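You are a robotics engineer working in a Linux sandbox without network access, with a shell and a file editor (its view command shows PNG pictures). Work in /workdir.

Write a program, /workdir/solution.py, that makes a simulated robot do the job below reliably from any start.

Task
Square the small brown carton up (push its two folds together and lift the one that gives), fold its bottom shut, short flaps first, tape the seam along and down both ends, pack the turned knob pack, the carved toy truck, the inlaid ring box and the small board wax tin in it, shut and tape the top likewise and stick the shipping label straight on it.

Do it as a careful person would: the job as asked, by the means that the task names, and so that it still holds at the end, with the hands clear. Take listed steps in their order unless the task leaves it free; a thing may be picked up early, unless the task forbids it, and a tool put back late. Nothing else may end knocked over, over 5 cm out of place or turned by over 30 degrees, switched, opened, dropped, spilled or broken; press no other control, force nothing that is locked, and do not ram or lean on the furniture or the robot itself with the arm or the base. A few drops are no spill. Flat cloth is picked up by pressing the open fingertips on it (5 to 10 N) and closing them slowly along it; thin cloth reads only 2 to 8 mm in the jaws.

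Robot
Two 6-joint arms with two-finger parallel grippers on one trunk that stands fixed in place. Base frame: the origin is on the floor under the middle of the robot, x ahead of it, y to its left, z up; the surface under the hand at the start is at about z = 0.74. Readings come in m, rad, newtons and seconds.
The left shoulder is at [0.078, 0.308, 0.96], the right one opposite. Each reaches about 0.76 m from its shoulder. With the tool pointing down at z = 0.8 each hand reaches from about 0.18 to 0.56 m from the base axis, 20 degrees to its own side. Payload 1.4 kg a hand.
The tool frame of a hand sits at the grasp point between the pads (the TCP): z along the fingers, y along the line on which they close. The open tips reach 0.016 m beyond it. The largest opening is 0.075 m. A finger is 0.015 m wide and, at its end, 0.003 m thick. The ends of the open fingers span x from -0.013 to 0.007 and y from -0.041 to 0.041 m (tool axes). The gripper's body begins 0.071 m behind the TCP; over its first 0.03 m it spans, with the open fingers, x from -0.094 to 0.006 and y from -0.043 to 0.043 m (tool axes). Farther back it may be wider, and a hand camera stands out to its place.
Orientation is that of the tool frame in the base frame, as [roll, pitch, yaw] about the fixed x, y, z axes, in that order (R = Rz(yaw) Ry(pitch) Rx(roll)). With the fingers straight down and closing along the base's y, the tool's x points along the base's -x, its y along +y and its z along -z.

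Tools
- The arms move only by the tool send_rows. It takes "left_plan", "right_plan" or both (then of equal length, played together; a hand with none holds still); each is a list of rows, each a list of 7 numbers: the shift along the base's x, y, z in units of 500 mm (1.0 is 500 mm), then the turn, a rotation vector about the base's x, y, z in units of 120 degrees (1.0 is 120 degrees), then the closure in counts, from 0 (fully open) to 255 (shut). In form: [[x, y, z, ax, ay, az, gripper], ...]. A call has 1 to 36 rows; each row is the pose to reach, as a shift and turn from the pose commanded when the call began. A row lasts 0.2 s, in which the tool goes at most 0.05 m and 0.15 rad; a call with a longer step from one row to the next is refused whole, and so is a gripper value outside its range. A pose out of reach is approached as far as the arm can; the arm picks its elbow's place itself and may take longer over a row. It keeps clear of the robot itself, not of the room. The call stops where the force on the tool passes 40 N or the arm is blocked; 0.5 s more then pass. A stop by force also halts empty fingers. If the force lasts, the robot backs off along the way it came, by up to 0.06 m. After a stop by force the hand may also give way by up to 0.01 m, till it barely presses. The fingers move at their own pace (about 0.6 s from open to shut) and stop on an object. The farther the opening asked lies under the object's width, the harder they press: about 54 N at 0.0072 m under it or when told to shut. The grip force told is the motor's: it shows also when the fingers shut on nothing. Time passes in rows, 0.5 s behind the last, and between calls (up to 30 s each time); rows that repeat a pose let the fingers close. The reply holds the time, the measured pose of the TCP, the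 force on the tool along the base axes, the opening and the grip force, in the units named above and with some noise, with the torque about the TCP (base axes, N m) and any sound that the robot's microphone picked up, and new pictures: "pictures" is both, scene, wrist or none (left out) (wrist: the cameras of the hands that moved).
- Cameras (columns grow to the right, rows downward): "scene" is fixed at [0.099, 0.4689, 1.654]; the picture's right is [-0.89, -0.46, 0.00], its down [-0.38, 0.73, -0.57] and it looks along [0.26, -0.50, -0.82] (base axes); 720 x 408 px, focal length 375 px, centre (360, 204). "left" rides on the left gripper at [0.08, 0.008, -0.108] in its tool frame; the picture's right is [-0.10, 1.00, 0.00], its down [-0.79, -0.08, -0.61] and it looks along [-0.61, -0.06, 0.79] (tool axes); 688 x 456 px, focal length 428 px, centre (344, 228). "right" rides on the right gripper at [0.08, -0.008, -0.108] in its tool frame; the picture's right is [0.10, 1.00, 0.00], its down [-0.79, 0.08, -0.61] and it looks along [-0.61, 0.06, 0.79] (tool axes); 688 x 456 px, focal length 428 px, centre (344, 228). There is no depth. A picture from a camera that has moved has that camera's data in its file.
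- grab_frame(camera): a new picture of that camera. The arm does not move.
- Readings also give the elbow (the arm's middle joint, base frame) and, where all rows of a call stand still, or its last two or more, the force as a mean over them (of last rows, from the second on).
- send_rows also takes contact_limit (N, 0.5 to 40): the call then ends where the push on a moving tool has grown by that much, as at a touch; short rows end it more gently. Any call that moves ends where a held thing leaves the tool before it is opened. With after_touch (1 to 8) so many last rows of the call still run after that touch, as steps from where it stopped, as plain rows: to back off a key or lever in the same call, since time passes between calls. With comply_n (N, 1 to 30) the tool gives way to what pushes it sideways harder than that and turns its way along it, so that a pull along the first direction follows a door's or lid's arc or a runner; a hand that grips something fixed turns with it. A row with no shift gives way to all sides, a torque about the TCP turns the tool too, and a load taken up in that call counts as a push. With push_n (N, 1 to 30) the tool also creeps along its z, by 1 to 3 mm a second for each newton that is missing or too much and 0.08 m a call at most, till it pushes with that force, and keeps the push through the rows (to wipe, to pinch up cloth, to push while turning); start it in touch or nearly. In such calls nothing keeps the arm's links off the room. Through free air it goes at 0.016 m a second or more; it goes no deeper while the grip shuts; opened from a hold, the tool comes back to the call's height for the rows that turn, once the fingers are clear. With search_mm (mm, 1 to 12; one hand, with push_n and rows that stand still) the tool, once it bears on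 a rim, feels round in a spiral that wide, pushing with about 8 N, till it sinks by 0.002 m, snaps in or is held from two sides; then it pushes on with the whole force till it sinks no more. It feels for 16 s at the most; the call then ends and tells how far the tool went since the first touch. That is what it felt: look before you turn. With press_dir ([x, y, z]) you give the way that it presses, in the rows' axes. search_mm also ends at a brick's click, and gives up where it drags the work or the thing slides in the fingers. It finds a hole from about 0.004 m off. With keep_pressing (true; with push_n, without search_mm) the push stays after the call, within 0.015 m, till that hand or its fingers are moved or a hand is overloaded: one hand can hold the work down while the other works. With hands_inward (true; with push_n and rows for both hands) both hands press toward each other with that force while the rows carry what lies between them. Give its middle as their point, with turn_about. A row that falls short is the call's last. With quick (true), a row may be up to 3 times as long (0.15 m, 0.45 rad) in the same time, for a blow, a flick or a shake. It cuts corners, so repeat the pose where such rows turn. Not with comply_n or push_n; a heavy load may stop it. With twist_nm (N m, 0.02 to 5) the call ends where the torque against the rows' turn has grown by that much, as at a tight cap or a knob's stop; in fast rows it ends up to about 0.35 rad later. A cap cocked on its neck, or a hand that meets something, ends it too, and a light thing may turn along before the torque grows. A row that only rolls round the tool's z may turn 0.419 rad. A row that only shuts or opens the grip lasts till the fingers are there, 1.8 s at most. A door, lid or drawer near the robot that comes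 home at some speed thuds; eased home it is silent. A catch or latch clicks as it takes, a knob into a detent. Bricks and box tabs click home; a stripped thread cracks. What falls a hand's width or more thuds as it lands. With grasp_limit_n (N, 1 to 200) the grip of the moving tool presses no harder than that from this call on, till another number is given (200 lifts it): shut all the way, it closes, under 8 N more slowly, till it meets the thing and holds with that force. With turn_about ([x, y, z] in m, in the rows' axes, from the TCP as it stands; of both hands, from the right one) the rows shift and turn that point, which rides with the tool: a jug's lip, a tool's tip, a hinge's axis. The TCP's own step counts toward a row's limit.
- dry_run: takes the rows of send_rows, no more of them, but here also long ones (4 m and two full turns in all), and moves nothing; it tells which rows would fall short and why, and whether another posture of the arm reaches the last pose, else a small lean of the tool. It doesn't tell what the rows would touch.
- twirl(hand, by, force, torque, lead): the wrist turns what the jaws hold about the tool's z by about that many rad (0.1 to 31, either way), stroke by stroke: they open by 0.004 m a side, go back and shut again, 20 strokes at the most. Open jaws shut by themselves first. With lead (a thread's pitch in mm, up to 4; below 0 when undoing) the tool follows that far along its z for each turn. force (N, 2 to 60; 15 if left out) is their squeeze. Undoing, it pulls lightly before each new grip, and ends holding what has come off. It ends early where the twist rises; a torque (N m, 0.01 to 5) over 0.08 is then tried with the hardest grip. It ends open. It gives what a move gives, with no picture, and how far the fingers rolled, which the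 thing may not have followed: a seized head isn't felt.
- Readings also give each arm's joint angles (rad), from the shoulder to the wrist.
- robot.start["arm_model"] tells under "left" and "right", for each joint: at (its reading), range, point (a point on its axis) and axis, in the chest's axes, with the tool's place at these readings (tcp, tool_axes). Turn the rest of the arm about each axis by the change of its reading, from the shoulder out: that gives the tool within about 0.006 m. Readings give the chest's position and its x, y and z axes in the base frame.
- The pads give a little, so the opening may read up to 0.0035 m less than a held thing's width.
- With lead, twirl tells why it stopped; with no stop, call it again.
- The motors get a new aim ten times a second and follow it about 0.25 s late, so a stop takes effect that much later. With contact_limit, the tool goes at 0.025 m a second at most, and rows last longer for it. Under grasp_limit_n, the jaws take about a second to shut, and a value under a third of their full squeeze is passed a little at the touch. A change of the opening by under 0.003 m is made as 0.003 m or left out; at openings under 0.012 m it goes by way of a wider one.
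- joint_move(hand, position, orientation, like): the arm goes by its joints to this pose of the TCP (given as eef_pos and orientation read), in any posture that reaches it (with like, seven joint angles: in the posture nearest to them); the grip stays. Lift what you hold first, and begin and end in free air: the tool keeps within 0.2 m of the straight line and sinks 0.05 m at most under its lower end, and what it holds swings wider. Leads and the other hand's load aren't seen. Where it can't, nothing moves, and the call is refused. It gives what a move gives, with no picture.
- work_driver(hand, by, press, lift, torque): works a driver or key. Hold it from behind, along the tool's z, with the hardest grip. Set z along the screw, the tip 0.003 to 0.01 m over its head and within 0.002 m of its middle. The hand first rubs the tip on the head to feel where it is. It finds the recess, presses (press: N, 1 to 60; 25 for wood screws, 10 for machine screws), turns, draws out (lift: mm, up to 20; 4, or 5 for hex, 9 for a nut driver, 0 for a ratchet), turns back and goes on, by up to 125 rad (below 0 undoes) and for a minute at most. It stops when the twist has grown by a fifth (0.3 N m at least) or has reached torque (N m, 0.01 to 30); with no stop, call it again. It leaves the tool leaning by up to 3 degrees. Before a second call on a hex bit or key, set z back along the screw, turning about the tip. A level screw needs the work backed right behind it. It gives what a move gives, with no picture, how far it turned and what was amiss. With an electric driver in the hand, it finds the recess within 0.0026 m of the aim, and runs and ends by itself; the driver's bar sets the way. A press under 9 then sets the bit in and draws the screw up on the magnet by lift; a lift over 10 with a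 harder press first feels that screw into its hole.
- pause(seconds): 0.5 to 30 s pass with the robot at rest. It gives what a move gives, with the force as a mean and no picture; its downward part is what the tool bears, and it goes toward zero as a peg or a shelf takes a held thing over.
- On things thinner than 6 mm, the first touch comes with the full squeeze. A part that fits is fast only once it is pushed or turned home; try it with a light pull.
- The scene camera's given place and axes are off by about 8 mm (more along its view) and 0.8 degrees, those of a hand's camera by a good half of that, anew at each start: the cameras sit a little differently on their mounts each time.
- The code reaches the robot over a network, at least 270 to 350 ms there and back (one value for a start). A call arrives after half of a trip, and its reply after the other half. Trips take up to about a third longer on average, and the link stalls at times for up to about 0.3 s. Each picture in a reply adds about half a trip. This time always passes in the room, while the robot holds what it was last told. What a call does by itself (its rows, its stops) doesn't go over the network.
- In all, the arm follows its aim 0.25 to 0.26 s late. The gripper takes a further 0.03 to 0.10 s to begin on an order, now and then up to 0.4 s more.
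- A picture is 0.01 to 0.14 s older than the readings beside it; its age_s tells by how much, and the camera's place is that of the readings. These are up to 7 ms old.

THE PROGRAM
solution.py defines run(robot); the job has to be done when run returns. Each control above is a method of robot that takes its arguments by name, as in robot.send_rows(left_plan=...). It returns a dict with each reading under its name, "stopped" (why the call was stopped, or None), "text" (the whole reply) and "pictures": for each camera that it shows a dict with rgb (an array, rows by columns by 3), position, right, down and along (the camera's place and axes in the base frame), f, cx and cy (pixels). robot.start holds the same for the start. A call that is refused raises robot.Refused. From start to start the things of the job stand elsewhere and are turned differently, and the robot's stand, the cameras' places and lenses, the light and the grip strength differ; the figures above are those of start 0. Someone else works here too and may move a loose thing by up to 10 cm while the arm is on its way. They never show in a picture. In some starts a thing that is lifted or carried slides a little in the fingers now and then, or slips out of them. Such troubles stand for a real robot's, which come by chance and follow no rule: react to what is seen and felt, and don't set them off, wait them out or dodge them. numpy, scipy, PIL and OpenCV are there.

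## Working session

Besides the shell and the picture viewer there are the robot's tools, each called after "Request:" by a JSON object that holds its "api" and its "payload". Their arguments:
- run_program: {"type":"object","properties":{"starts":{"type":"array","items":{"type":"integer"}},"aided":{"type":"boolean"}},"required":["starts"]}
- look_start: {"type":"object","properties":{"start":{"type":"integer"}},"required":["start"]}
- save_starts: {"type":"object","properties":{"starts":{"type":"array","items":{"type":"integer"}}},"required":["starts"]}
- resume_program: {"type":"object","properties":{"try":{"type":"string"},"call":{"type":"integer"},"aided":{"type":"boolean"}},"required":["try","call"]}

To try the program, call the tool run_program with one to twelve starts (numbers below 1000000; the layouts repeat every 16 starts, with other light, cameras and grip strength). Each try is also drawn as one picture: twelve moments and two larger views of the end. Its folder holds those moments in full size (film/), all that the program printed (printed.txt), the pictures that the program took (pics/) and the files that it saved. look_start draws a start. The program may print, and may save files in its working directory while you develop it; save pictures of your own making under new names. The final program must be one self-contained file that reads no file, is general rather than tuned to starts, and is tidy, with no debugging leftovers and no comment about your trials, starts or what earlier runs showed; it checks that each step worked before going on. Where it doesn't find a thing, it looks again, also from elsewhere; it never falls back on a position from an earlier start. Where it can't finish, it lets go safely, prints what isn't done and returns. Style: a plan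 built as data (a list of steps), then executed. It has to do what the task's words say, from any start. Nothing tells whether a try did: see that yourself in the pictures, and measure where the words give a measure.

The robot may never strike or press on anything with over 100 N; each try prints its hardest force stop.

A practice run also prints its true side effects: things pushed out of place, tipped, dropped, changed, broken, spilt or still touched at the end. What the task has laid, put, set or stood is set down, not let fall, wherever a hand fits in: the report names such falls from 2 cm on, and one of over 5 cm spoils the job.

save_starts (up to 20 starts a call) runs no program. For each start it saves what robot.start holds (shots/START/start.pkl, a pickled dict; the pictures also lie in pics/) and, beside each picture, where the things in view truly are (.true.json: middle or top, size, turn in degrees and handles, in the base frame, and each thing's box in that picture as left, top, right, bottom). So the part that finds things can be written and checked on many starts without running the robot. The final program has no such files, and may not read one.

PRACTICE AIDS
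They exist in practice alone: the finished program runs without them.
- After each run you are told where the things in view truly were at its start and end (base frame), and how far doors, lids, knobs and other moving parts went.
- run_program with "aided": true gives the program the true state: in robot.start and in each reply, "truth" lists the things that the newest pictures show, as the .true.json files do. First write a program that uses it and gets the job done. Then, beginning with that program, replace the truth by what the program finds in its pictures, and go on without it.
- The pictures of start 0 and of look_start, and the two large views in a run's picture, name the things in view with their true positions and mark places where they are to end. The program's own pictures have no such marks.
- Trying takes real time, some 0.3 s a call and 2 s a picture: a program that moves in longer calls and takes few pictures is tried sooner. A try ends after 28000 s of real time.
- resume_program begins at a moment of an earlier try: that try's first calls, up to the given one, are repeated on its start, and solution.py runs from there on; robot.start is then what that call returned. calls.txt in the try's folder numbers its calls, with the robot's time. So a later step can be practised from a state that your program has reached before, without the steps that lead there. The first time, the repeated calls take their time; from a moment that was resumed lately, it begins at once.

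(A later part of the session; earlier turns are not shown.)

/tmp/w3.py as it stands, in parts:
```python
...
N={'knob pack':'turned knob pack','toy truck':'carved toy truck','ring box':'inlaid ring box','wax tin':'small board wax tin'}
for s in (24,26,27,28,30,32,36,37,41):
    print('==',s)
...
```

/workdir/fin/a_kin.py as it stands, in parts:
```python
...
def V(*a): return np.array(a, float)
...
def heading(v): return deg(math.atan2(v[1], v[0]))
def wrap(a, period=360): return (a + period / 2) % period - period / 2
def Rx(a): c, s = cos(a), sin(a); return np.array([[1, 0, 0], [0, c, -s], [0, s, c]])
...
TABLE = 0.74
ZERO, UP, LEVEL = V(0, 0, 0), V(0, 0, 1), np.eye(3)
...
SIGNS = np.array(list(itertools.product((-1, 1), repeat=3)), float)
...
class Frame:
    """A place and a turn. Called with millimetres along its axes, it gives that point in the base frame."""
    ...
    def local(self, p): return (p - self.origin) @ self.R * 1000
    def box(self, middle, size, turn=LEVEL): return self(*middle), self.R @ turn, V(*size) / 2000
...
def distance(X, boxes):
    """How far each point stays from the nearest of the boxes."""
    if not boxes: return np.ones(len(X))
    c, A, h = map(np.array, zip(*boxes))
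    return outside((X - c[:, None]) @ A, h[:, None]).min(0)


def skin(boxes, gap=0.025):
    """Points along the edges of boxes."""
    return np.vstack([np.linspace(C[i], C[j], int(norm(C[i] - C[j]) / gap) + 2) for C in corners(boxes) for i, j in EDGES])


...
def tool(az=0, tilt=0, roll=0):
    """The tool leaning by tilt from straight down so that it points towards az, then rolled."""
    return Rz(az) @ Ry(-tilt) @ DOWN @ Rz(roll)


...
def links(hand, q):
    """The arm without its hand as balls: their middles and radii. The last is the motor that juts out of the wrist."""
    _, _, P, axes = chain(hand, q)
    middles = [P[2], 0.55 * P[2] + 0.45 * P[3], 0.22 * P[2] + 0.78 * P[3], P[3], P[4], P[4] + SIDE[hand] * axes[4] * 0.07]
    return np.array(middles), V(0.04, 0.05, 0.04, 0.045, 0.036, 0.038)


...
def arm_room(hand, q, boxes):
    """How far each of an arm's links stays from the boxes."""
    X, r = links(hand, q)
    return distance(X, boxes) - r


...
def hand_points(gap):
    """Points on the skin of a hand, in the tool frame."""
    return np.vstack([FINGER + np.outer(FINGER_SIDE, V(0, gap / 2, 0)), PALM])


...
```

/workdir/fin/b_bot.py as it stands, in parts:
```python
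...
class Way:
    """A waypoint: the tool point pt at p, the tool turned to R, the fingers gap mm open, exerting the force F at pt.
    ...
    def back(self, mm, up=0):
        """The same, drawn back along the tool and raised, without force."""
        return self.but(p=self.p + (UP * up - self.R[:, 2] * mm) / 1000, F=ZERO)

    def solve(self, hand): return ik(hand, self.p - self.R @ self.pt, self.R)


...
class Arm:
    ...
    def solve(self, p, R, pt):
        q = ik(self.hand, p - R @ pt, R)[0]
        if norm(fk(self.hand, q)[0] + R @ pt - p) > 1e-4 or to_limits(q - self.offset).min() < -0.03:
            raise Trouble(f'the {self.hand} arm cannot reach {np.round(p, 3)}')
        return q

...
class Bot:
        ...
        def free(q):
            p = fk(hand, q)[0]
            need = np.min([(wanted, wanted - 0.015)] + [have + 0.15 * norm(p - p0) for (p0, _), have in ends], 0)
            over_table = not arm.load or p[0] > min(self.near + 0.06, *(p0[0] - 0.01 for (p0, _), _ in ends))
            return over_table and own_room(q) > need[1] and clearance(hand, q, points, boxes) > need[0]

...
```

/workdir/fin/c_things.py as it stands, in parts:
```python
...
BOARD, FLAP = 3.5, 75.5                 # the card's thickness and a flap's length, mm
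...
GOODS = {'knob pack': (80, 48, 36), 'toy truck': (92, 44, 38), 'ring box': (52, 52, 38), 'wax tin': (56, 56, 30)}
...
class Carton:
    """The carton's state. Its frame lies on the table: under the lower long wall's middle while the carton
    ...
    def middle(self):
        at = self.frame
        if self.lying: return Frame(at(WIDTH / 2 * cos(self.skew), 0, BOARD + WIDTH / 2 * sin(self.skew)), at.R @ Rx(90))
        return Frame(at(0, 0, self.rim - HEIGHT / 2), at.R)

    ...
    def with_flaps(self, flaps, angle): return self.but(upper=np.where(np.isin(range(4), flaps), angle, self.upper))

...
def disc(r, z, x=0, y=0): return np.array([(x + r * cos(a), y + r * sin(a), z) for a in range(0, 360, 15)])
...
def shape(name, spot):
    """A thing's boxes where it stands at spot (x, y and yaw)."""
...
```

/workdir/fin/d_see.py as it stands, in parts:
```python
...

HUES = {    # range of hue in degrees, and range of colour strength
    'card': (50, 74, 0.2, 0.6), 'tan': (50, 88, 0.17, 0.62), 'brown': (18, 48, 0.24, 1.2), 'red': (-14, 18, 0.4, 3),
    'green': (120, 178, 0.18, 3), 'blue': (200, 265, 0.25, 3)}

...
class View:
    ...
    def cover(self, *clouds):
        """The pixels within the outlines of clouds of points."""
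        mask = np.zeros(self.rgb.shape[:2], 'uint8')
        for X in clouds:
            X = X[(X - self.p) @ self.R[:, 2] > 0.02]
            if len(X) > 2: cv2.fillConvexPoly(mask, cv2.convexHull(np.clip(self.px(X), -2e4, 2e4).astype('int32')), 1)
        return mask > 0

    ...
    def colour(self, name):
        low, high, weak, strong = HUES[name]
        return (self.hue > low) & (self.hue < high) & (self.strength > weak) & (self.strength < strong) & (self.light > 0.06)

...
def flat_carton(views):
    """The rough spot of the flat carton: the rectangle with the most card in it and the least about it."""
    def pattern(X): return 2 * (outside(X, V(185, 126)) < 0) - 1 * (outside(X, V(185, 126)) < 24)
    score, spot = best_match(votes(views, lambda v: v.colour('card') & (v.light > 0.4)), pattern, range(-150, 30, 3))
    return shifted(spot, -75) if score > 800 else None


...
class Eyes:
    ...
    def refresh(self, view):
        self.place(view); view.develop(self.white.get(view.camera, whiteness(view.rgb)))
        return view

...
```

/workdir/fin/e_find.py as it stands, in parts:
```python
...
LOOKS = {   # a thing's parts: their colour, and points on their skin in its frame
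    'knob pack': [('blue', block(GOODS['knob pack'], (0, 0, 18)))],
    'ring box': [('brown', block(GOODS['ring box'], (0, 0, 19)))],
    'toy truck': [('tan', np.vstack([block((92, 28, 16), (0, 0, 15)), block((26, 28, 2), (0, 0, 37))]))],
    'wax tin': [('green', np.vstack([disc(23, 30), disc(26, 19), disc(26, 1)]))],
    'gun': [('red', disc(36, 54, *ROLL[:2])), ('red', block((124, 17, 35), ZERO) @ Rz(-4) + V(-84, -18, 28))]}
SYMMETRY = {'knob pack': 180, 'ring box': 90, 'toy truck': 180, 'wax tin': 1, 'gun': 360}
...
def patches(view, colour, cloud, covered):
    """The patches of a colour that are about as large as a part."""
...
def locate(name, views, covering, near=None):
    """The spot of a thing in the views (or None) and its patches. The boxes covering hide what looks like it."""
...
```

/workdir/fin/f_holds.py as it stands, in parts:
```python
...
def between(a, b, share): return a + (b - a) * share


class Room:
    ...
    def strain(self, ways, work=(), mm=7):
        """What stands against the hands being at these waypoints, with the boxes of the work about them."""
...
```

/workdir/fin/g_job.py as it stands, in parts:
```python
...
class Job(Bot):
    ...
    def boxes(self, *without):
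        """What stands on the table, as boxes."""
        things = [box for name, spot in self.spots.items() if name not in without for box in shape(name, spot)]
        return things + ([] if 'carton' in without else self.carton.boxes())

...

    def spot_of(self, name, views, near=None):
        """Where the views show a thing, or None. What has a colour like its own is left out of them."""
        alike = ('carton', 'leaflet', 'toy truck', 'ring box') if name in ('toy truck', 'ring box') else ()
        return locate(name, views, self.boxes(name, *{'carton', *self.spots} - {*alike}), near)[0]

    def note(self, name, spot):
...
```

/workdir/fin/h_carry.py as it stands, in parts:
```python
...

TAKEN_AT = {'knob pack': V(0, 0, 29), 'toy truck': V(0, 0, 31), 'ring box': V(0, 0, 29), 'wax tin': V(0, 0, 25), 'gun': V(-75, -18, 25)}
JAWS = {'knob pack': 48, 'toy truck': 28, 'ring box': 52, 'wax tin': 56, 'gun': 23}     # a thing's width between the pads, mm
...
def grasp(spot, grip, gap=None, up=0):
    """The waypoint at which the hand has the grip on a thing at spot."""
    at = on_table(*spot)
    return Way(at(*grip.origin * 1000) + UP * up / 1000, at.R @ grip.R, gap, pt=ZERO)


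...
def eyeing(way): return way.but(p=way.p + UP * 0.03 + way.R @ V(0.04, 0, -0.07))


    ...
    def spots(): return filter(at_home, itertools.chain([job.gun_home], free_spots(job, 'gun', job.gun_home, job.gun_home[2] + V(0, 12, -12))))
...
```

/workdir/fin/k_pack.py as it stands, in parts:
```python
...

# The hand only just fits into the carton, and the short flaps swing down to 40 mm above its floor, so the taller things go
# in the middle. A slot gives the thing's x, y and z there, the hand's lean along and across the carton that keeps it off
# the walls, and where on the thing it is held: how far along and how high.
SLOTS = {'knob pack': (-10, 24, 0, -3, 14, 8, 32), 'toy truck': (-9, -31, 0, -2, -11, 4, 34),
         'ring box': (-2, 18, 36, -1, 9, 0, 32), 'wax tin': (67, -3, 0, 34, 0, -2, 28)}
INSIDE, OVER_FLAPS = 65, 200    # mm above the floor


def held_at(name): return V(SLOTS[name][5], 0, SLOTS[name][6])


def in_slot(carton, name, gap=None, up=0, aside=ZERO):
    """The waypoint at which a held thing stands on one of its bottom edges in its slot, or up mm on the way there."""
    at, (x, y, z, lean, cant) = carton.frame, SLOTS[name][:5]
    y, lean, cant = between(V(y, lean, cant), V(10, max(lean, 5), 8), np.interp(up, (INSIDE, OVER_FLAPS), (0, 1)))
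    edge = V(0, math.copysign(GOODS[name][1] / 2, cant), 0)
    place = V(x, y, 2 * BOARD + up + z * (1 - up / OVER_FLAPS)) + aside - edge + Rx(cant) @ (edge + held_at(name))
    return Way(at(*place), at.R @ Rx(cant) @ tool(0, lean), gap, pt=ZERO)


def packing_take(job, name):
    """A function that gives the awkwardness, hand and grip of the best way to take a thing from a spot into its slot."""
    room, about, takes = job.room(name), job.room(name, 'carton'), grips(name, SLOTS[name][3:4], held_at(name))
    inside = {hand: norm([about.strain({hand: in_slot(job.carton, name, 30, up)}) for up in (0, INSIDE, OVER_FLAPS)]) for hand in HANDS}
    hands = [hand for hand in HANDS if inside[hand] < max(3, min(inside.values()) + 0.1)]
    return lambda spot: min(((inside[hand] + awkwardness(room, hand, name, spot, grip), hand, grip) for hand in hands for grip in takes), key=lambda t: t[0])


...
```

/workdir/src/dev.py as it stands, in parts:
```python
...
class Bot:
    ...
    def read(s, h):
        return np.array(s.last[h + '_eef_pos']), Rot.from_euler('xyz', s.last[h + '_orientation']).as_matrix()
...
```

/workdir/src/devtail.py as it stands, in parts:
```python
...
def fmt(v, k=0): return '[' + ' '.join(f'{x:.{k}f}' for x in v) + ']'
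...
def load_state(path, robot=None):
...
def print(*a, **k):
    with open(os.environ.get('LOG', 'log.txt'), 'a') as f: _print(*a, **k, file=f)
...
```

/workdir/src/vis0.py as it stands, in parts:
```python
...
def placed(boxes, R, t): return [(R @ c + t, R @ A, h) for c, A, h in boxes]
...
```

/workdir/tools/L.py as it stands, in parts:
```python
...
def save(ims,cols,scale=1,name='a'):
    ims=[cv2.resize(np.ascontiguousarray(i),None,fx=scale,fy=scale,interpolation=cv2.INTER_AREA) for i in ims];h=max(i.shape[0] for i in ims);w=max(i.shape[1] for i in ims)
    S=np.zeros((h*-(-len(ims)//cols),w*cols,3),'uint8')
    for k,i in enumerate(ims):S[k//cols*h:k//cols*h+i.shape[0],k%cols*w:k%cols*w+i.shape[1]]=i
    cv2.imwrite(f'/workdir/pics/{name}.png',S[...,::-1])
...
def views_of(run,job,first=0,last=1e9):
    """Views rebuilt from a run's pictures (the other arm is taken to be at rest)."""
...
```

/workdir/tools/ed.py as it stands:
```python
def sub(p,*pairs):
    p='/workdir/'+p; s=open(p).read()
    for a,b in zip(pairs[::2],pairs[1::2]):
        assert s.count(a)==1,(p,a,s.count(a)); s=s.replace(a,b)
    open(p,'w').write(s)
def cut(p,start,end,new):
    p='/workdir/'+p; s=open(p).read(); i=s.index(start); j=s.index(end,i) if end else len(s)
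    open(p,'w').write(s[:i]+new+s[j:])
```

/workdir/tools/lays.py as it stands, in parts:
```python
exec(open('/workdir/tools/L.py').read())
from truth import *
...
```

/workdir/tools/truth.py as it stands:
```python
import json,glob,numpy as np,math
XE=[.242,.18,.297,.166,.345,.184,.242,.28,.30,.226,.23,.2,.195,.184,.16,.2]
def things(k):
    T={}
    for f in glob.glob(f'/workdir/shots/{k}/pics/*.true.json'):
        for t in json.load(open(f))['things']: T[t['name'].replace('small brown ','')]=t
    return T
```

```bash
cd /workdir && cat > /tmp/x1.py <<'E'
exec(open('/workdir/tools/L.py').read())
job=load_state('/workdir/runs/099_start41/s11.pkl')
vs=[];ims=[]
for n in (520,534,541,550,557,566,572,594,604,610,620):
    v=views_of('099_start41',job,n,n)[0]
    job.spots['ring box']=V(.305,.108,-120)
    alike=('carton','leaflet','toy truck','ring box')
    cov=job.boxes('ring box',*{'carton',*job.spots}-{*alike})
    covered=[c+(SIGNS*(h+0.004))@A.T for c,A,h in cov]
    P=patches(v,'brown',LOOKS['ring box'][0][1],covered)
    s=job.spot_of('ring box',[v],job.spots['ring box'])
    print(n,[(fmt(p.at[:2]*1000),round(p.size,2),p.free.sum()) for p in P],s)
    im=v.rgb.copy();im[v.colour('brown')&(np.indices(im.shape[:2]).sum(0)%3==0)]=(255,0,255);im[(v.hidden|v.cover(*covered))&(np.indices(im.shape[:2]).sum(0)%6==1)]=(0,255,0);ims.append(im)
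save(ims,4,0.55)
E
python3 /tmp/x1.py; sed -n 460,545p runs/099_start41/calls.txt | cut -c1-110 | head -5
```

```text
520 [('[310 130]', np.float64(0.78), np.int64(9))] None
534 [('[305 122]', np.float64(0.88), np.int64(10))] [ 2.99026189e-01  1.11188565e-01 -1.19962057e+02]
541 [('[308 128]', np.float64(0.8), np.int64(9))] None
550 [('[309 128]', np.float64(0.79), np.int64(10))] [ 2.99204865e-01  1.11345928e-01 -1.21576951e+02]
557 [('[310 130]', np.float64(0.78), np.int64(9))] None
566 [('[309 129]', np.float64(0.79), np.int64(9))] None
572 [('[309 129]', np.float64(0.79), np.int64(9))] None
594 [('[309 127]', np.float64(0.8), np.int64(10))] [ 2.99923885e-01  1.11429428e-01 -1.21210855e+02]
604 [('[306 123]', np.float64(0.84), np.int64(10))] [ 0.29933049  0.11128963 59.10863387]
610 [('[310 130]', np.float64(0.79), np.int64(10))] [ 2.98706046e-01  1.12389608e-01 -1.22167720e+02]
620 [('[308 126]', np.float64(0.82), np.int64(9))] None
460 1165.9 s send_rows
461 1169.5 s send_rows
462 1171.5 s send_rows
463 1173.8 s send_rows
464 1175.4 s send_rows
```

View /workdir/pics/a.png

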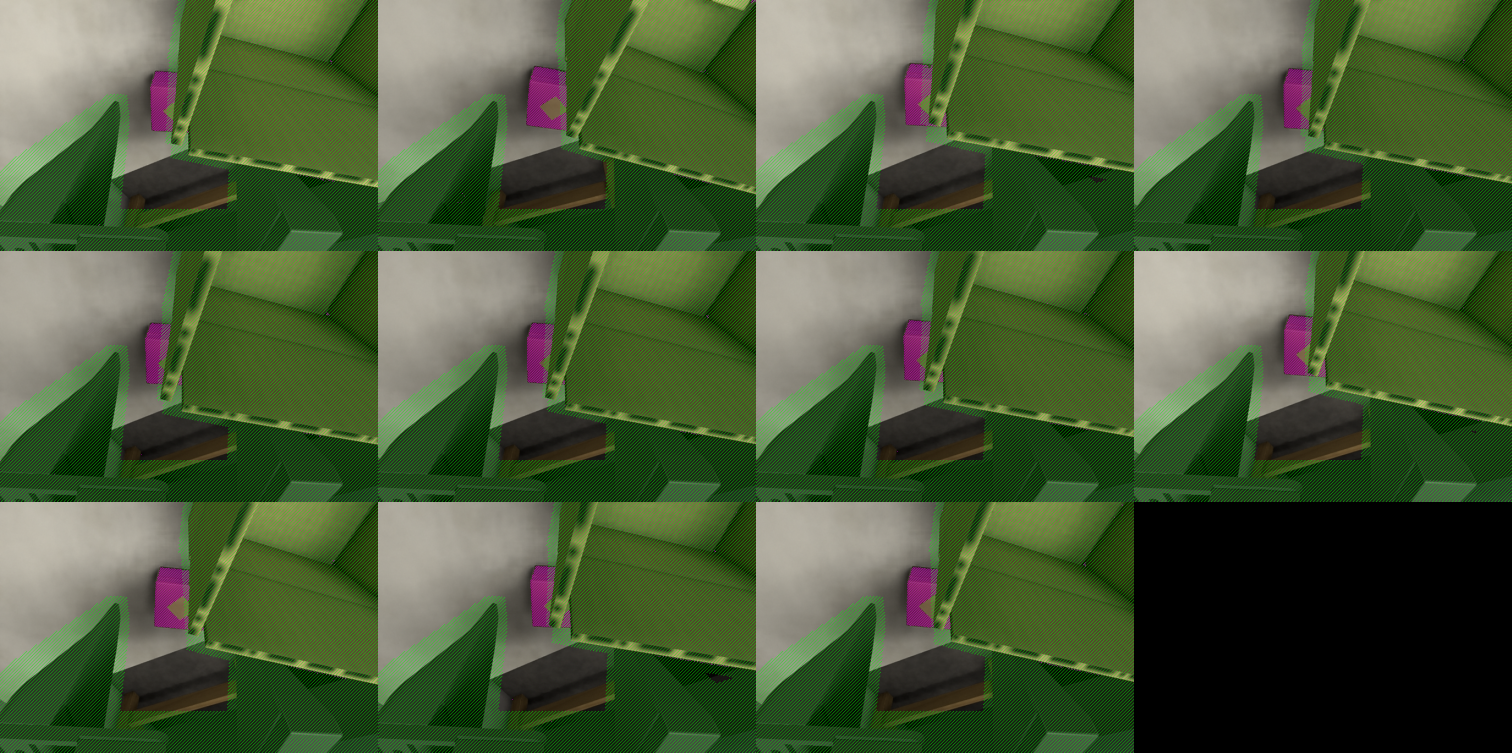

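```bash
cd /workdir && cat > /tmp/x2.py <<'E'
exec(open('/workdir/tools/lays.py').read())
job=load_state('/workdir/runs/099_start41/s11.pkl')
job.spots['ring box']=V(.299,.111,-120)
c,hand,grip=packing_take(job,'ring box')(job.spots['ring box']);print(c,hand,fmt(grip.origin*1000),heading(grip.R[:,0]))
room=job.room('ring box');w=grasp(job.spots['ring box'],grip,75)
for ww in (w,w.back(20),w.back(45),eyeing(w)):
    q=ww.solve(hand)[0];P=ww.p+hand_points(.075)@ww.R.T
    d=distance(P,job.carton.boxes());print(fmt(room.strain({hand:ww}),1),fmt(np.degrees(q)),'hand',round(d.min()*1000),fmt(hand_points(.075)[d.argmin()]*1000),'arm',fmt(arm_room(hand,q,job.carton.boxes())*1000))
E
python3 /tmp/x2.py; ls runs/099_start41/ runs/099_start41/film | head -40; grep -n "^53[3-9]\|^54[01]\|^62[0-9]" runs/099_start41/calls.txt
```

```text
0.08179020426010464 right [0 0 32] 89.99999999999999
[0.0 0.0 0.0 0.0 0.0 0.0 0.0 0.0] [65 57 67 55 91 -85] hand 15 [62 22 -130] arm [177 119 119 111 90 114]
[0.0 0.0 0.0 0.0 0.0 0.0 0.0 0.0] [65 56 66 58 91 -85] hand 15 [62 22 -100] arm [184 130 131 124 95 118]
[0.0 0.0 0.0 0.0 0.0 0.0 0.0 0.0] [66 54 64 63 91 -84] hand 15 [62 22 -100] arm [192 144 148 143 105 127]
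[0.1 0.0 0.0 0.0 0.0 0.0 0.0 0.0] [61 51 57 73 91 -89] hand 22 [6 68 -40] arm [199 162 173 169 113 128]
runs/099_start41/:
calls.txt
fail.pkl
film
film.png
log.txt
peek.png
pics
printed.txt
s1.pkl
s10.pkl
s11.pkl
s12.pkl
s13.pkl
s2.pkl
s3.pkl
s4.pkl
s5.pkl
s6.pkl
s7.pkl
s8.pkl
s9.pkl
solution.py

runs/099_start41/film:
00_0s.png
01_79s.png
02_218s.png
03_407s.png
04_686s.png
05_850s.png
06_1003s.png
07_1251s.png
08_1516s.png
09_1754s.png
10_1896s.png
11_2029s.png
533:533 1354.7 s send_rows
534:534 1355.1 s grab_frame
535:535 1363.5 s send_rows
536:536 1367.0 s send_rows
537:537 1367.4 s grab_frame
538:538 1370.3 s send_rows
539:539 1370.7 s grab_frame
540:540 1375.8 s send_rows
541:541 1376.2 s grab_frame
620:620 1597.5 s send_rows
621:621 1598.8 s send_rows
622:622 1602.6 s send_rows
623:623 1605.9 s send_rows
624:624 1607.2 s send_rows
625:625 1608.5 s send_rows
626:626 1612.1 s send_rows
627:627 1613.4 s send_rows
628:628 1614.8 s send_rows
629:629 1618.7 s send_rows
```

```bash
cd /workdir && cp -r fin bak/fin_1500 && cat > /tmp/e1.py <<'E'
exec(open('/workdir/tools/ed.py').read())
sub('fin/d_see.py',
"""HUES = {    # range of hue in degrees, and range of colour strength
    'card': (50, 74, 0.2, 0.6), 'tan': (50, 88, 0.17, 0.62), 'brown': (18, 48, 0.24, 1.2), 'red': (-14, 18, 0.4, 3),
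    'green': (120, 178, 0.18, 3), 'blue': (200, 265, 0.25, 3)}""",
"""HUES = {    # range of hue in degrees, range of colour strength, and least brightness
    'card': (50, 74, 0.2, 0.6, 0.4), 'tan': (50, 88, 0.14, 0.62, 0.3), 'brown': (18, 48, 0.24, 1.2, 0.06),
    'red': (-14, 18, 0.4, 3, 0.06), 'green': (120, 178, 0.18, 3, 0.06), 'blue': (200, 265, 0.25, 3, 0.06)}""",
"low, high, weak, strong = HUES[name]","low, high, weak, strong, dark = HUES[name]",
"(self.light > 0.06)","(self.light > dark)",
"lambda v: v.colour('card') & (v.light > 0.4)","lambda v: v.colour('card')")
sub('fin/g_job.py',
'''    def spot_of(self, name, views, near=None):
        """Where the views show a thing, or None. What has a colour like its own is left out of them."""
        alike = ('carton', 'leaflet', 'toy truck', 'ring box') if name in ('toy truck', 'ring box') else ()
        return locate(name, views, self.boxes(name, *{'carton', *self.spots} - {*alike}), near)[0]
''','''    def spot_of(self, name, views, near=None, witnesses=1):
        """Where at least so many of the views show a thing, or None. What has a colour like its own is left out of them."""
        alike = ('carton', 'leaflet', 'gun', 'toy truck', 'ring box') if name in ('toy truck', 'ring box') else ()
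        spot, seen = locate(name, views, self.boxes(name, *{'carton', *self.spots} - {*alike}), near)
        return spot if len({patch.view for patch in seen}) >= witnesses else None
''')
E
python3 /tmp/e1.py; cat > /tmp/x3.py <<'E'
exec(open('/workdir/tools/L.py').read())
N={'knob pack':'turned knob pack','toy truck':'carved toy truck','ring box':'inlaid ring box','wax tin':'small board wax tin'}
runs=sorted(glob.glob('/workdir/runs/09[0-9]_start*/s1.pkl'))
runs=runs[int(sys.argv[1])::2]
for f in runs:
    try: job=load_state(f);T=job.T;views=[job.eyes.refresh(v) for v in job.views]
    except Exception as e: print(f,'skip',e);continue
    old=job.spots;job.spots={k:old[k] for k in ('feeder','leaflet','gun')};o=f.split('/')[-2]
    for n in N:
        alike=('carton','leaflet','gun','toy truck','ring box') if n in ('toy truck','ring box') else ()
        spot,seen=locate(n,views,job.boxes(n,*{'carton',*job.spots}-{*alike}))
        if spot is None: o+=f' {n[:4]} NONE';continue
        job.spots[n]=spot
        t=T.get(N[n]);o+=f" {n[:4]} {fmt((spot[:2]-t['centre'][:2])*1000) if t else '?'}{wrap(spot[2]-t['yaw'],SYMMETRY[n]) if t else 0:.0f} n{len(seen)}"
    print(o,flush=True)
E
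export OMP_NUM_THREADS=1 OPENBLAS_NUM_THREADS=1; (python3 /tmp/x3.py 0 > /tmp/o1.txt 2>&1 & python3 /tmp/x3.py 1 > /tmp/o2.txt 2>&1; wait; cat /tmp/o1.txt /tmp/o2.txt | sort)
```

```text
094_start16 knob [-2 4]2 n4 toy  [2 5]1 n6 ring [3 3]1 n7 wax  [1 3]0 n2
094_start17 knob [-18 2]1 n4 toy  [-18 -2]-0 n3 ring [-14 1]1 n6 wax  [-14 1]-0 n5
094_start18 knob [6 6]1 n3 toy  [11 6]1 n4 ring [10 5]5 n3 wax  [11 6]0 n4
094_start19 knob [-2 -0]-1 n3 toy  [2 -0]-1 n5 ring [-2 -0]-1 n4 wax  [-0 2]-0 n2
094_start20 knob [1 3]2 n4 toy  [-0 4]-0 n4 ring [0 1]-2 n3 wax  [0 3]-0 n2
094_start21 knob [5 -1]-1 n4 toy  [6 -1]-0 n4 ring [6 -2]-2 n9 wax  [3 -0]0 n7
094_start22 knob [-1 -8]-1 n3 toy  [-1 -3]-1 n4 ring [0 -5]-4 n4 wax  [-3 -3]-0 n7
094_start23 knob [-1 -2]-0 n3 toy  [-2 -0]0 n3 ring [-2 -2]-0 n6 wax  [-4 -1]0 n10
099_start24 knob [-11 3]3 n9 toy  [-12 0]0 n8 ring [-12 4]3 n5 wax  [-11 2]-0 n6
099_start26 knob [-10 -3]-0 n2 toy  [-11 -2]-2 n4 ring [-10 -1]-1 n4 wax  [-11 -0]0 n3
099_start27 knob [4 8]-2 n4 toy  [1 7]1 n3 ring [9 6]0 n3 wax  [1 11]-0 n2
099_start28 knob [-7 -2]-1 n3 toy  [-8 -1]-0 n2 ring [-8 -1]1 n4 wax  [-9 -1]-0 n3
099_start29 knob [3 -15]-3 n4 toy  [2 -8]-2 n4 ring [-4 -5]-2 n3 wax  [2 -4]-0 n2
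099_start30 knob [-8 -0]-2 n4 toy  [-7 1]-2 n2 ring [-10 2]-3 n5 wax  [-7 2]0 n8
099_start31 knob [-5 -6]-2 n5 toy  [-6 -4]-0 n5 ring [-7 -4]-1 n8 wax  [-8 -4]-0 n2
099_start32 knob [0 6]3 n5 toy  [2 4]2 n8 ring [2 2]2 n5 wax  [1 4]-0 n3
099_start35 knob [2 -4]-0 n4 toy  [2 -5]1 n5 ring [3 -4]-3 n4 wax  [2 0]0 n2
099_start36 knob [-2 1]1 n4 toy  [-3 0]1 n3 ring [0 -1]-2 n4 wax  [0 1]0 n4
099_start37 knob [5 -1]0 n3 toy  [6 -1]1 n4 ring [4 -2]0 n6 wax  [5 0]-0 n5
099_start41 knob [-23 8]2 n2 toy  [-16 6]1 n4 ring [-16 12]2 n6 wax  [-21 15]0 n2
```

```bash
cd /workdir && cat > /tmp/e2.py <<'E'
exec(open('/workdir/tools/ed.py').read())
cut('fin/k_pack.py','# The hand only just fits','def packing_take','''# The hand only just fits into the carton, and the short flaps swing down to 40 mm above its floor, so the taller things go
# in the middle. A slot gives the thing's x, y and z there, the hand's lean along and across the carton that keeps it off
# the walls, where on the thing it is held (how far along and how high), and how far it sways out past its neighbours.
SLOTS = {'knob pack': (-16, 30, 0, -3, 14, 14, 32, 0), 'toy truck': (-11, -31, 0, -2, -11, 9, 34, 0),
         'ring box': (-5, 22, 36, -1, 9, 0, 32, 0), 'wax tin': (74, 6, 0, 38, 0, -2, 28, 5)}
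BESIDE, INSIDE, OVER_FLAPS = 25, 65, 200    # mm above the floor


def held_at(name): return V(SLOTS[name][5], 0, SLOTS[name][6])


def in_slot(carton, name, gap=None, up=0, aside=ZERO):
    """The waypoint at which a held thing stands on one of its bottom edges in its slot, or up mm on the way there."""
    at, (x, y, z, lean, cant, _, _, sway) = carton.frame, SLOTS[name]
    x, lean = V(x, lean) + sway * min(max(up, 0) / BESIDE, 1)
    x, y, lean, cant = between(V(x, y, lean, cant), V(min(x, 55), 10, max(lean, 5), 8), np.interp(up, (INSIDE, OVER_FLAPS), (0, 1)))
    edge = V(0, math.copysign(GOODS[name][1] / 2, cant), 0)
    place = V(x, y, 2 * BOARD + up + z * (1 - up / OVER_FLAPS)) + aside - edge + Rx(cant) @ (edge + held_at(name))
    return Way(at(*place), at.R @ Rx(cant) @ tool(0, lean), gap, pt=ZERO)


''')
E
python3 /tmp/e2.py; cat > /tmp/v8.py <<'E'
exec(open('/workdir/tools/lays.py').read())
c=Carton((.42,-.10,-40),False,90,lower=[90]*4);B=c.boxes();at=c.frame;placed=[]
if len(sys.argv)>1: SLOTS.update(eval(sys.argv[1]))
for n in GOODS:
    x,y,z=SLOTS[n][:3];o=n[:4]
    for up in (0,25,45,65,110,160,200):
        g={'toy truck':38}.get(n,JAWS[n]+10) if up<66 else JAWS[n]
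        w=in_slot(c,n,g,up);H=hand_points(g/1000);P=w.p+H@w.R.T
        d=distance(P,B[::3]+B[1::3]);wall=d.min();gd=distance(P,placed).min()
        grip=Frame(held_at(n)/1000,tool(0,SLOTS[n][3]));pts=skin(shape(n,ZERO),.008)-UP*TABLE if n!='wax tin' else np.vstack([disc(28,0),disc(28,30)])/1000;S=w.p+grip.local(pts)/1000@w.R.T
        q,m=w.solve('right')
        o+=f'\n   {up}: wall{wall*1000:.0f}{fmt(H[d.argmin()]*1000)} goods{min(gd*1000,99):.0f} thing-goods{min(distance(S,placed).min()*1000,99):.0f} thing-wall{distance(S,B[::3]+B[1::3]).min()*1000:.0f} arm{arm_room("right",q,B).min()*1000:.0f} q{m:.2f}'
    print(o);placed.append(at.box((x,y-0.45*SLOTS[n][4],7+z+GOODS[n][2]/2),GOODS[n]))
for a in (100,110,120,130,140,147,155): print(a,[round(distance(skin([b],.004),c.with_flaps([1,3],a).boxes()[1::3][1::2]).min()*1000) for b in placed],end='; ')
E
python3 /tmp/v8.py
```

```text
knob
   0: wall5[-63 59 -40] goods99 thing-goods99 thing-wall22 arm10 q0.72
   25: wall5[-63 59 -40] goods99 thing-goods99 thing-wall22 arm31 q0.69
   45: wall5[-63 59 -40] goods99 thing-goods99 thing-wall22 arm49 q0.66
   65: wall5[-63 59 -40] goods99 thing-goods99 thing-wall22 arm68 q0.63
   110: wall22[-51 46 -28] goods99 thing-goods99 thing-wall28 arm111 q0.55
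   160: wall37[6 27 16] goods99 thing-goods99 thing-wall35 arm161 q0.42
   200: wall64[6 27 16] goods99 thing-goods99 thing-wall48 arm201 q0.25
toy 
   0: wall10[-63 -49 -40] goods0 thing-goods2 thing-wall23 arm-23 q0.42
   25: wall10[-63 -49 -40] goods8 thing-goods7 thing-wall23 arm1 q0.39
   45: wall10[-63 -49 -40] goods27 thing-goods13 thing-wall23 arm20 q0.33
   65: wall10[-63 -49 -40] goods47 thing-goods30 thing-wall23 arm40 q0.27
   110: wall26[6 -44 -40] goods92 thing-goods72 thing-wall36 arm96 q0.28
   160: wall55[6 -19 6] goods99 thing-goods99 thing-wall50 arm158 q0.27
   200: wall71[6 17 16] goods99 thing-goods99 thing-wall50 arm202 q0.25
ring
   0: wall4[-63 61 -40] goods12 thing-goods0 thing-wall28 arm37 q0.63
   25: wall4[-63 61 -40] goods33 thing-goods19 thing-wall28 arm57 q0.59
   45: wall4[-63 61 -40] goods49 thing-goods35 thing-wall28 arm73 q0.56
   65: wall4[-63 61 -40] goods66 thing-goods51 thing-wall28 arm89 q0.53
   110: wall27[6 40 -16] goods99 thing-goods87 thing-wall31 arm128 q0.47
   160: wall39[6 29 16] goods99 thing-goods99 thing-wall36 arm169 q0.37
   200: wall63[6 29 16] goods99 thing-goods99 thing-wall50 arm201 q0.25
wax 
   0: wall6[-56 63 -54] goods7 thing-goods12 thing-wall8 arm-5 q0.75
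   25: wall6[-40 63 -40] goods11 thing-goods20 thing-wall1 arm15 q0.77
   45: wall6[-40 63 -40] goods30 thing-goods20 thing-wall1 arm35 q0.74
   65: wall6[-40 63 -40] goods41 thing-goods32 thing-wall1 arm55 q0.71
   110: wall12[6 58 -40] goods74 thing-goods43 thing-wall9 arm103 q0.69
   160: wall35[-9 -31 16] goods99 thing-goods88 thing-wall18 arm145 q0.63
   200: wall60[6 31 16] goods99 thing-goods99 thing-wall44 arm181 q0.55
100 [45, 43, 8, 52]; 110 [32, 30, 7, 39]; 120 [20, 18, 12, 26]; 130 [9, 8, 19, 16]; 140 [4, 2, 28, 6]; 147 [10, 9, 35, 1]; 155 [19, 18, 45, -2]; 
```

```bash
cd /workdir && cat > /tmp/x4.py <<'E'
exec(open('/workdir/tools/lays.py').read())
for spot in ((.42,-.10,-40),(.40,-.17,-43),(.44,-.07,-35)):
  c=Carton(spot,False,90,lower=[90]*4);B=c.boxes();at=c.frame
  for n,S in (('toy truck',(-9,-31,0,-2,-11,4,34,0)),('toy truck',(-11,-31,0,-2,-11,9,34,0)),('toy truck',(-11,-31,0,2,-11,9,34,0)),('wax tin',(67,-3,0,34,0,-2,28,0)),('wax tin',(74,6,0,38,0,-2,28,0)),('wax tin',(74,0,0,38,0,-2,28,0)),('knob pack',SLOTS['knob pack'])):
    SLOTS[n]=S;w=in_slot(c,n,40,0);q=w.solve('right')[0];X,r=links('right',q)
    print(n,S,fmt(arm_room('right',q,B)*1000),'ball',fmt(at.local(X[4])),'motor',fmt(at.local(X[5])),'wrist',fmt(at.local(X[3])))
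E
python3 /tmp/x4.py
```

```text
toy truck (-9, -31, 0, -2, -11, 4, 34, 0) [194 110 93 68 36 -24] ball [45 7 206] motor [75 69 193] wrist [51 20 279]
toy truck (-11, -31, 0, -2, -11, 9, 34, 0) [193 109 93 68 33 -23] ball [48 7 206] motor [78 69 193] wrist [54 20 279]
toy truck (-11, -31, 0, 2, -11, 9, 34, 0) [199 114 96 72 37 -19] ball [36 8 209] motor [65 71 198] wrist [41 19 282]
wax tin (67, -3, 0, 34, 0, -2, 28, 0) [232 128 83 60 38 -0] ball [8 -3 197] motor [34 60 215] wrist [2 -20 269]
wax tin (74, 6, 0, 38, 0, -2, 28, 0) [226 122 79 60 34 -5] ball [4 6 193] motor [29 69 212] wrist [-3 -13 264]
wax tin (74, 0, 0, 38, 0, -2, 28, 0) [230 125 79 56 40 -3] ball [4 -0 193] motor [29 63 212] wrist [-3 -19 264]
knob pack (-16, 30, 0, -3, 14, 14, 32, 0) [234 132 87 60 25 10] ball [51 -18 203] motor [83 42 216] wrist [44 -30 275]
toy truck (-9, -31, 0, -2, -11, 4, 34, 0) [212 125 100 69 36 -22] ball [45 7 206] motor [81 66 194] wrist [52 19 279]
toy truck (-11, -31, 0, -2, -11, 9, 34, 0) [211 125 100 69 33 -22] ball [48 7 206] motor [84 66 194] wrist [55 19 279]
toy truck (-11, -31, 0, 2, -11, 9, 34, 0) [217 130 103 73 37 -18] ball [36 8 209] motor [71 68 199] wrist [42 17 282]
wax tin (67, -3, 0, 34, 0, -2, 28, 0) [243 137 88 58 38 5] ball [8 -3 197] motor [39 56 218] wrist [-2 -23 268]
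wax tin (74, 6, 0, 38, 0, -2, 28, 0) [238 132 84 57 34 -1] ball [4 6 193] motor [34 65 216] wrist [-6 -16 263]
wax tin (74, 0, 0, 38, 0, -2, 28, 0) [241 134 84 54 40 2] ball [4 -0 193] motor [34 59 216] wrist [-7 -22 263]
knob pack (-16, 30, 0, -3, 14, 14, 32, 0) [241 139 92 61 25 6] ball [51 -18 203] motor [89 39 215] wrist [43 -29 276]
toy truck (-9, -31, 0, -2, -11, 4, 34, 0) [171 94 86 69 36 -23] ball [45 7 206] motor [78 68 193] wrist [51 19 279]
toy truck (-11, -31, 0, -2, -11, 9, 34, 0) [170 93 86 69 33 -23] ball [48 7 206] motor [81 68 193] wrist [54 19 279]
toy truck (-11, -31, 0, 2, -11, 9, 34, 0) [178 99 89 72 37 -19] ball [36 8 209] motor [68 69 198] wrist [41 18 282]
wax tin (67, -3, 0, 34, 0, -2, 28, 0) [221 120 79 59 38 2] ball [8 -3 197] motor [37 58 217] wrist [-0 -21 269]
wax tin (74, 6, 0, 38, 0, -2, 28, 0) [214 113 74 58 34 -3] ball [4 6 193] motor [31 67 214] wrist [-5 -14 264]
wax tin (74, 0, 0, 38, 0, -2, 28, 0) [219 116 74 55 40 -1] ball [4 -0 193] motor [32 61 215] wrist [-5 -21 264]
knob pack (-16, 30, 0, -3, 14, 14, 32, 0) [219 121 82 61 25 8] ball [51 -18 203] motor [86 41 216] wrist [44 -30 275]
```

```bash
cd /workdir && for r in runs/09[4-9]_start*; do grep -H "miss \[" $r/log.txt 2>/dev/null | sed 's/.*log.txt: *//' | awk -v r=$r 'BEGIN{printf "%s ", r} {printf "%s%s ", substr($1,1,1), substr($0,index($0,"["))} END{print ""}'; done | grep "\["; grep -n "motor" /workdir/*.md /workdir/notes* 2>/dev/null | head
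```

```text
runs/094_start16 k[2 3 5] t[1 3 5] r[1 4 8] w[1 2 12] 
runs/094_start17 k[1 -0 6] t[0 0 6] r[-0 1 6] w[2 1 11] 
runs/094_start18 k[-0 1 2] t[2 0 2] r[1 3 3] w[0 1 4] 
runs/094_start20 k[2 2 3] t[2 -0 2] r[3 2 4] w[-0 1 11] 
runs/094_start22 k[1 1 1] t[-0 1 0] r[1 -0 2] w[0 -1 2] 
runs/094_start23 k[2 3 4] t[1 1 2] r[2 2 4] w[2 4 12] 
runs/099_start24 k[-0 1 3] t[2 1 29] t[3 8 11] r[1 1 2] w[3 6 14] w[6 5 12] w[9 11 17] w[8 9 17] 
runs/099_start26 k[1 1 3] t[1 0 28] t[2 7 10] r[1 2 4] w[5 3 13] w[2 1 4] 
runs/099_start27 k[1 -0 -1] t[1 2 23] t[0 1 23] t[1 2 23] t[1 1 22] r[-0 1 1] w[2 0 3] 
runs/099_start28 k[0 2 2] t[2 2 7] r[2 1 2] w[2 4 11] 
runs/099_start30 k[0 2 4] t[3 4 8] r[3 1 3] w[1 1 2] 
runs/099_start32 k[0 2 3] t[1 -0 14] t[3 6 10] r[-0 1 1] w[1 1 5] 
runs/099_start36 k[-1 -0 1] 
runs/099_start37 k[2 1 2] t[4 8 6] 
runs/099_start41 k[-0 0 3] t[0 1 28] t[1 9 11] r[1 0 3] w[5 7 15] w[5 2 12] w[9 7 15] w[9 7 12] 
```

```bash
cd /workdir && grep -n -A3 "^SLOTS" runs/094_start16/solution.py | cut -c1-200; grep -n -A9 "^def in_slot" runs/094_start16/solution.py | cut -c1-200; python3 /tmp/w3.py 2>&1 | grep -A4 "== 27\|== 26\|== 28" | cut -c1-200; grep -n "toy truck miss\|^9 pack\|^10 pack\|  toy" runs/099_start27/log.txt
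```

```text
1845:SLOTS = {'knob pack': (-14, 42, -4, 22, 10, 32), 'toy truck': (-13, -20, 0, 2, 5, 34),
1846-         'ring box': (68, 46, 38, 23, 0, 34), 'wax tin': (67, -26, 33, -7, -2, 28)}
1847-INSIDE, OVER_FLAPS = 65, 200    # mm above a slot
1848-
1853:def in_slot(carton, name, gap=None, up=0, aside=ZERO):
1854-    """The waypoint at which a held thing stands on one of its bottom edges in its slot, or up mm on the way there."""
1855-    at, slot = carton.frame, V(*SLOTS[name][:4])
1856-    x, y, lean, cant = between(slot, V(slot[0], 10, max(slot[2], 5), 8), np.interp(up, (INSIDE, OVER_FLAPS), (0, 1)))
1857-    edge = V(0, math.copysign(GOODS[name][1] / 2, cant), 0)
1858-    return Way(at(*V(x, y, 2 * BOARD + up) + aside - edge + Rx(cant) @ (edge + held_at(name))), at.R @ Rx(cant) @ tool(0, lean), gap, pt=ZERO)
1859-
1860-
1861-def packing_take(job, name):
1862-    """A function that gives the awkwardness, hand and grip of the best way to take a thing from a spot into its slot."""
== 26
10 est-true [-2 -8] -0.3 | knob[-13 14 24]1/3
11 est-true [-4 -9] 1.2 | knob[-9 30 24]1/3 toy [-4 -34 24]4/4
12 est-true [-3 -9] 1.5 | knob[-9 30 24]1/3 toy [-4 -34 24]4/4 ring[-5 14 61]2/3
13 est-true [-1 -8] 0.4 | knob[-11 30 24]1/3 toy [-7 -34 24]4/4 ring[-8 15 61]1/3 wax [56 -5 32]0/26
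== 27
10 est-true [7 15] 0.3 | knob[-12 14 24]0/3
11 est-true [7 11] -0.3 | knob[-12 15 24]1/3 toy [-13 -38 24]9/4
12 est-true [7 11] 0.3 | knob[-12 15 24]1/3 toy [-13 -38 24]9/4 ring[-7 13 61]0/3
13 est-true [6 15] 0.3 | knob[-13 14 24]1/3 toy [-11 -38 24]9/4 ring[-6 12 61]0/3 wax [63 -7 22]0/0
== 28
10 est-true [-0 -1] -0.2 | knob[-16 18 24]1/3
11 est-true [-2 -2] 0.5 | knob[-14 28 24]4/3 toy [1 -28 24]2/2
12 est-true [-1 -4] 0.4 | knob[-14 28 24]4/3 toy [1 -28 23]1/2 ring[-3 16 60]1/3
13 est-true [-2 -3] -0.0 | knob[-14 28 24]4/3 toy [-2 -29 24]2/3 ring[-3 16 60]0/3 wax [69 -5 31]0/23
121:9 pack the knob pack #386 cpu5 real1519 m268 
122:  toy  #386 0.6 l30[394 204 -9][269 80 -90]
123:  toy truck miss [1 2 23]
124:  toy truck miss [0 1 23]
125:  toy truck miss [1 2 23]
126:  toy truck miss [1 1 22]
128:10 pack the toy truck #438 cpu3 real1679 m268 
```

```bash
cd /workdir && sed 's/(24,26,27,28,30,32,36,37,41)/(16,17,18,20,22,23)/; s/099_start/094_start/' /tmp/w3.py > /tmp/w3b.py && python3 /tmp/w3b.py 2>&1 | grep "^11\|^13\|==" | cut -c1-200; python3 /tmp/v8.py "{'knob pack':(-16,42,0,-4,22,12,32,0),'toy truck':(-13,-21,0,0,1,6,34,0),'ring box':(-5,26,36,-1,13,0,32,0),'wax tin':(74,8,0,38,7,-2,28,4)}" | grep -v " 45:\| 160:"
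```

```text
== 16
11 est-true [0 6] 0.4 | knob[-19 36 24]-1/4 toy [-20 -18 24]0/4
13 est-true [-2 6] 0.4 | knob[-20 35 24]0/4 toy [-19 -19 24]1/4 ring[51 47 26]-2/0 wax [57 -26 22]0/0
== 17
11 est-true [-12 -9] 1.4 | knob[-16 34 24]0/3 toy [-9 -21 24]0/4
13 est-true [-11 -9] 0.9 | knob[-16 35 24]0/3 toy [-15 -22 24]1/4 ring[56 43 26]-3/0 wax [65 -25 22]0/0
== 18
11 est-true [3 12] 0.3 | knob[-16 33 24]1/3 toy [-9 -22 24]0/4
13 est-true [7 13] 0.6 | knob[-16 33 24]1/3 toy [-11 -22 24]-1/4 ring[59 46 26]-5/0 wax [63 -26 22]0/0
== 20
11 est-true [-0 3] 0.6 | knob[-11 34 24]1/3 toy [-8 -24 24]0/4
13 est-true [-3 3] 0.1 | knob[-16 33 24]2/3 toy [-10 -25 24]3/4 ring[51 44 26]0/0 wax [61 -23 31]0/23
== 22
11 est-true [-0 -9] -1.1 | knob[-13 39 24]0/3 toy [-9 -23 24]-1/4
13 est-true [-1 -10] -1.2 | knob[-13 40 24]0/3 toy [-10 -22 24]-1/4 ring[66 46 26]-4/0 wax [63 -27 22]0/0
== 23
11 est-true [-1 -3] -0.5 | knob[-17 34 24]-1/3 toy [-9 -20 24]-1/4
13 est-true [-1 -2] -0.4 | knob[-17 35 24]0/3 toy [-8 -24 24]5/4 ring[52 46 26]0/0 wax [58 -23 32]0/28
knob
   0: wall5[-63 59 -40] goods99 thing-goods99 thing-wall12 arm9 q0.85
   25: wall5[-63 59 -40] goods99 thing-goods99 thing-wall12 arm23 q0.82
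   65: wall5[-63 59 -40] goods99 thing-goods99 thing-wall12 arm56 q0.76
   110: wall22[-39 38 -16] goods99 thing-goods99 thing-wall21 arm105 q0.64
   200: wall64[6 27 16] goods99 thing-goods99 thing-wall48 arm201 q0.25
toy 
   0: wall3[-34 -49 -71] goods5 thing-goods7 thing-wall31 arm9 q0.71
   25: wall3[-34 -49 -71] goods11 thing-goods7 thing-wall31 arm27 q0.68
   65: wall3[-34 -49 -71] goods48 thing-goods31 thing-wall31 arm63 q0.59
   110: wall19[6 -44 -40] goods94 thing-goods75 thing-wall40 arm110 q0.49
   200: wall71[6 17 16] goods99 thing-goods99 thing-wall52 arm202 q0.25
ring
   0: wall6[-63 61 -40] goods12 thing-goods-1 thing-wall24 arm44 q0.70
   25: wall6[-63 61 -40] goods32 thing-goods18 thing-wall24 arm63 q0.67
   65: wall8[-63 61 -40] goods65 thing-goods51 thing-wall24 arm92 q0.61
   110: wall28[6 40 -16] goods99 thing-goods87 thing-wall29 arm127 q0.52
   200: wall63[6 29 16] goods99 thing-goods99 thing-wall50 arm201 q0.25
wax 
   0: wall3[-93 -63 -71] goods7 thing-goods13 thing-wall8 arm13 q0.91
   25: wall3[-93 -63 -71] goods18 thing-goods20 thing-wall2 arm32 q0.90
   65: wall7[-54 -63 -71] goods45 thing-goods31 thing-wall2 arm61 q0.86
   110: wall16[6 58 -40] goods73 thing-goods44 thing-wall10 arm98 q0.79
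   200: wall60[6 31 16] goods99 thing-goods99 thing-wall44 arm182 q0.55
100 [45, 43, 8, 52]; 110 [32, 30, 7, 39]; 120 [20, 18, 12, 26]; 130 [9, 8, 19, 16]; 140 [4, 0, 28, 6]; 147 [10, 7, 35, 1]; 155 [19, 16, 45, -2]; 
```

```bash
cd /workdir && for t in "(74,26,0,38,14,-2,28,3)" "(74,28,0,41,15,-2,28,3)" "(73,30,0,41,17,0,28,3)"; do python3 /tmp/v8.py "{'knob pack':(-17,42,0,-4,22,12,32,0),'toy truck':(-13,-21,0,0,-1,6,34,0),'ring box':(-5,26,36,-1,13,0,32,0),'wax tin':$t}" | grep -A7 "^wax\|^toy" | grep -v " 45:\| 160:\| 200:"; done
```

```text
toy 
   0: wall5[98 22 -100] goods3 thing-goods7 thing-wall32 arm2 q0.66
   25: wall5[98 22 -100] goods10 thing-goods7 thing-wall32 arm22 q0.63
   65: wall6[6 -49 -40] goods47 thing-goods30 thing-wall32 arm58 q0.54
   110: wall20[6 -44 -40] goods93 thing-goods74 thing-wall41 arm107 q0.46
--
wax 
   0: wall2[6 63 -40] goods9 thing-goods17 thing-wall8 arm21 q0.93
   25: wall2[6 63 -40] goods16 thing-goods24 thing-wall4 arm30 q0.93
   65: wall2[6 63 -40] goods45 thing-goods30 thing-wall4 arm58 q0.93
   110: wall12[6 58 -40] goods71 thing-goods45 thing-wall11 arm98 q0.82
toy 
   0: wall5[98 22 -100] goods3 thing-goods7 thing-wall32 arm2 q0.66
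   25: wall5[98 22 -100] goods10 thing-goods7 thing-wall32 arm22 q0.63
   65: wall6[6 -49 -40] goods47 thing-goods30 thing-wall32 arm58 q0.54
   110: wall20[6 -44 -40] goods93 thing-goods74 thing-wall41 arm107 q0.46
--
wax 
   0: wall1[6 63 -40] goods8 thing-goods17 thing-wall8 arm20 q0.92
   25: wall1[6 63 -40] goods11 thing-goods25 thing-wall4 arm28 q0.91
   65: wall1[6 63 -40] goods41 thing-goods30 thing-wall4 arm55 q0.91
   110: wall11[6 58 -40] goods72 thing-goods46 thing-wall11 arm94 q0.86
toy 
   0: wall5[98 22 -100] goods3 thing-goods7 thing-wall32 arm2 q0.66
   25: wall5[98 22 -100] goods10 thing-goods7 thing-wall32 arm22 q0.63
   65: wall6[6 -49 -40] goods47 thing-goods30 thing-wall32 arm58 q0.54
   110: wall20[6 -44 -40] goods93 thing-goods74 thing-wall41 arm107 q0.46
--
wax 
   0: wall2[-93 -63 -71] goods8 thing-goods17 thing-wall9 arm15 q0.92
   25: wall1[6 63 -40] goods10 thing-goods25 thing-wall5 arm24 q0.92
   65: wall1[6 63 -40] goods40 thing-goods29 thing-wall5 arm51 q0.92
   110: wall13[6 58 -40] goods72 thing-goods46 thing-wall12 arm93 q0.88
```

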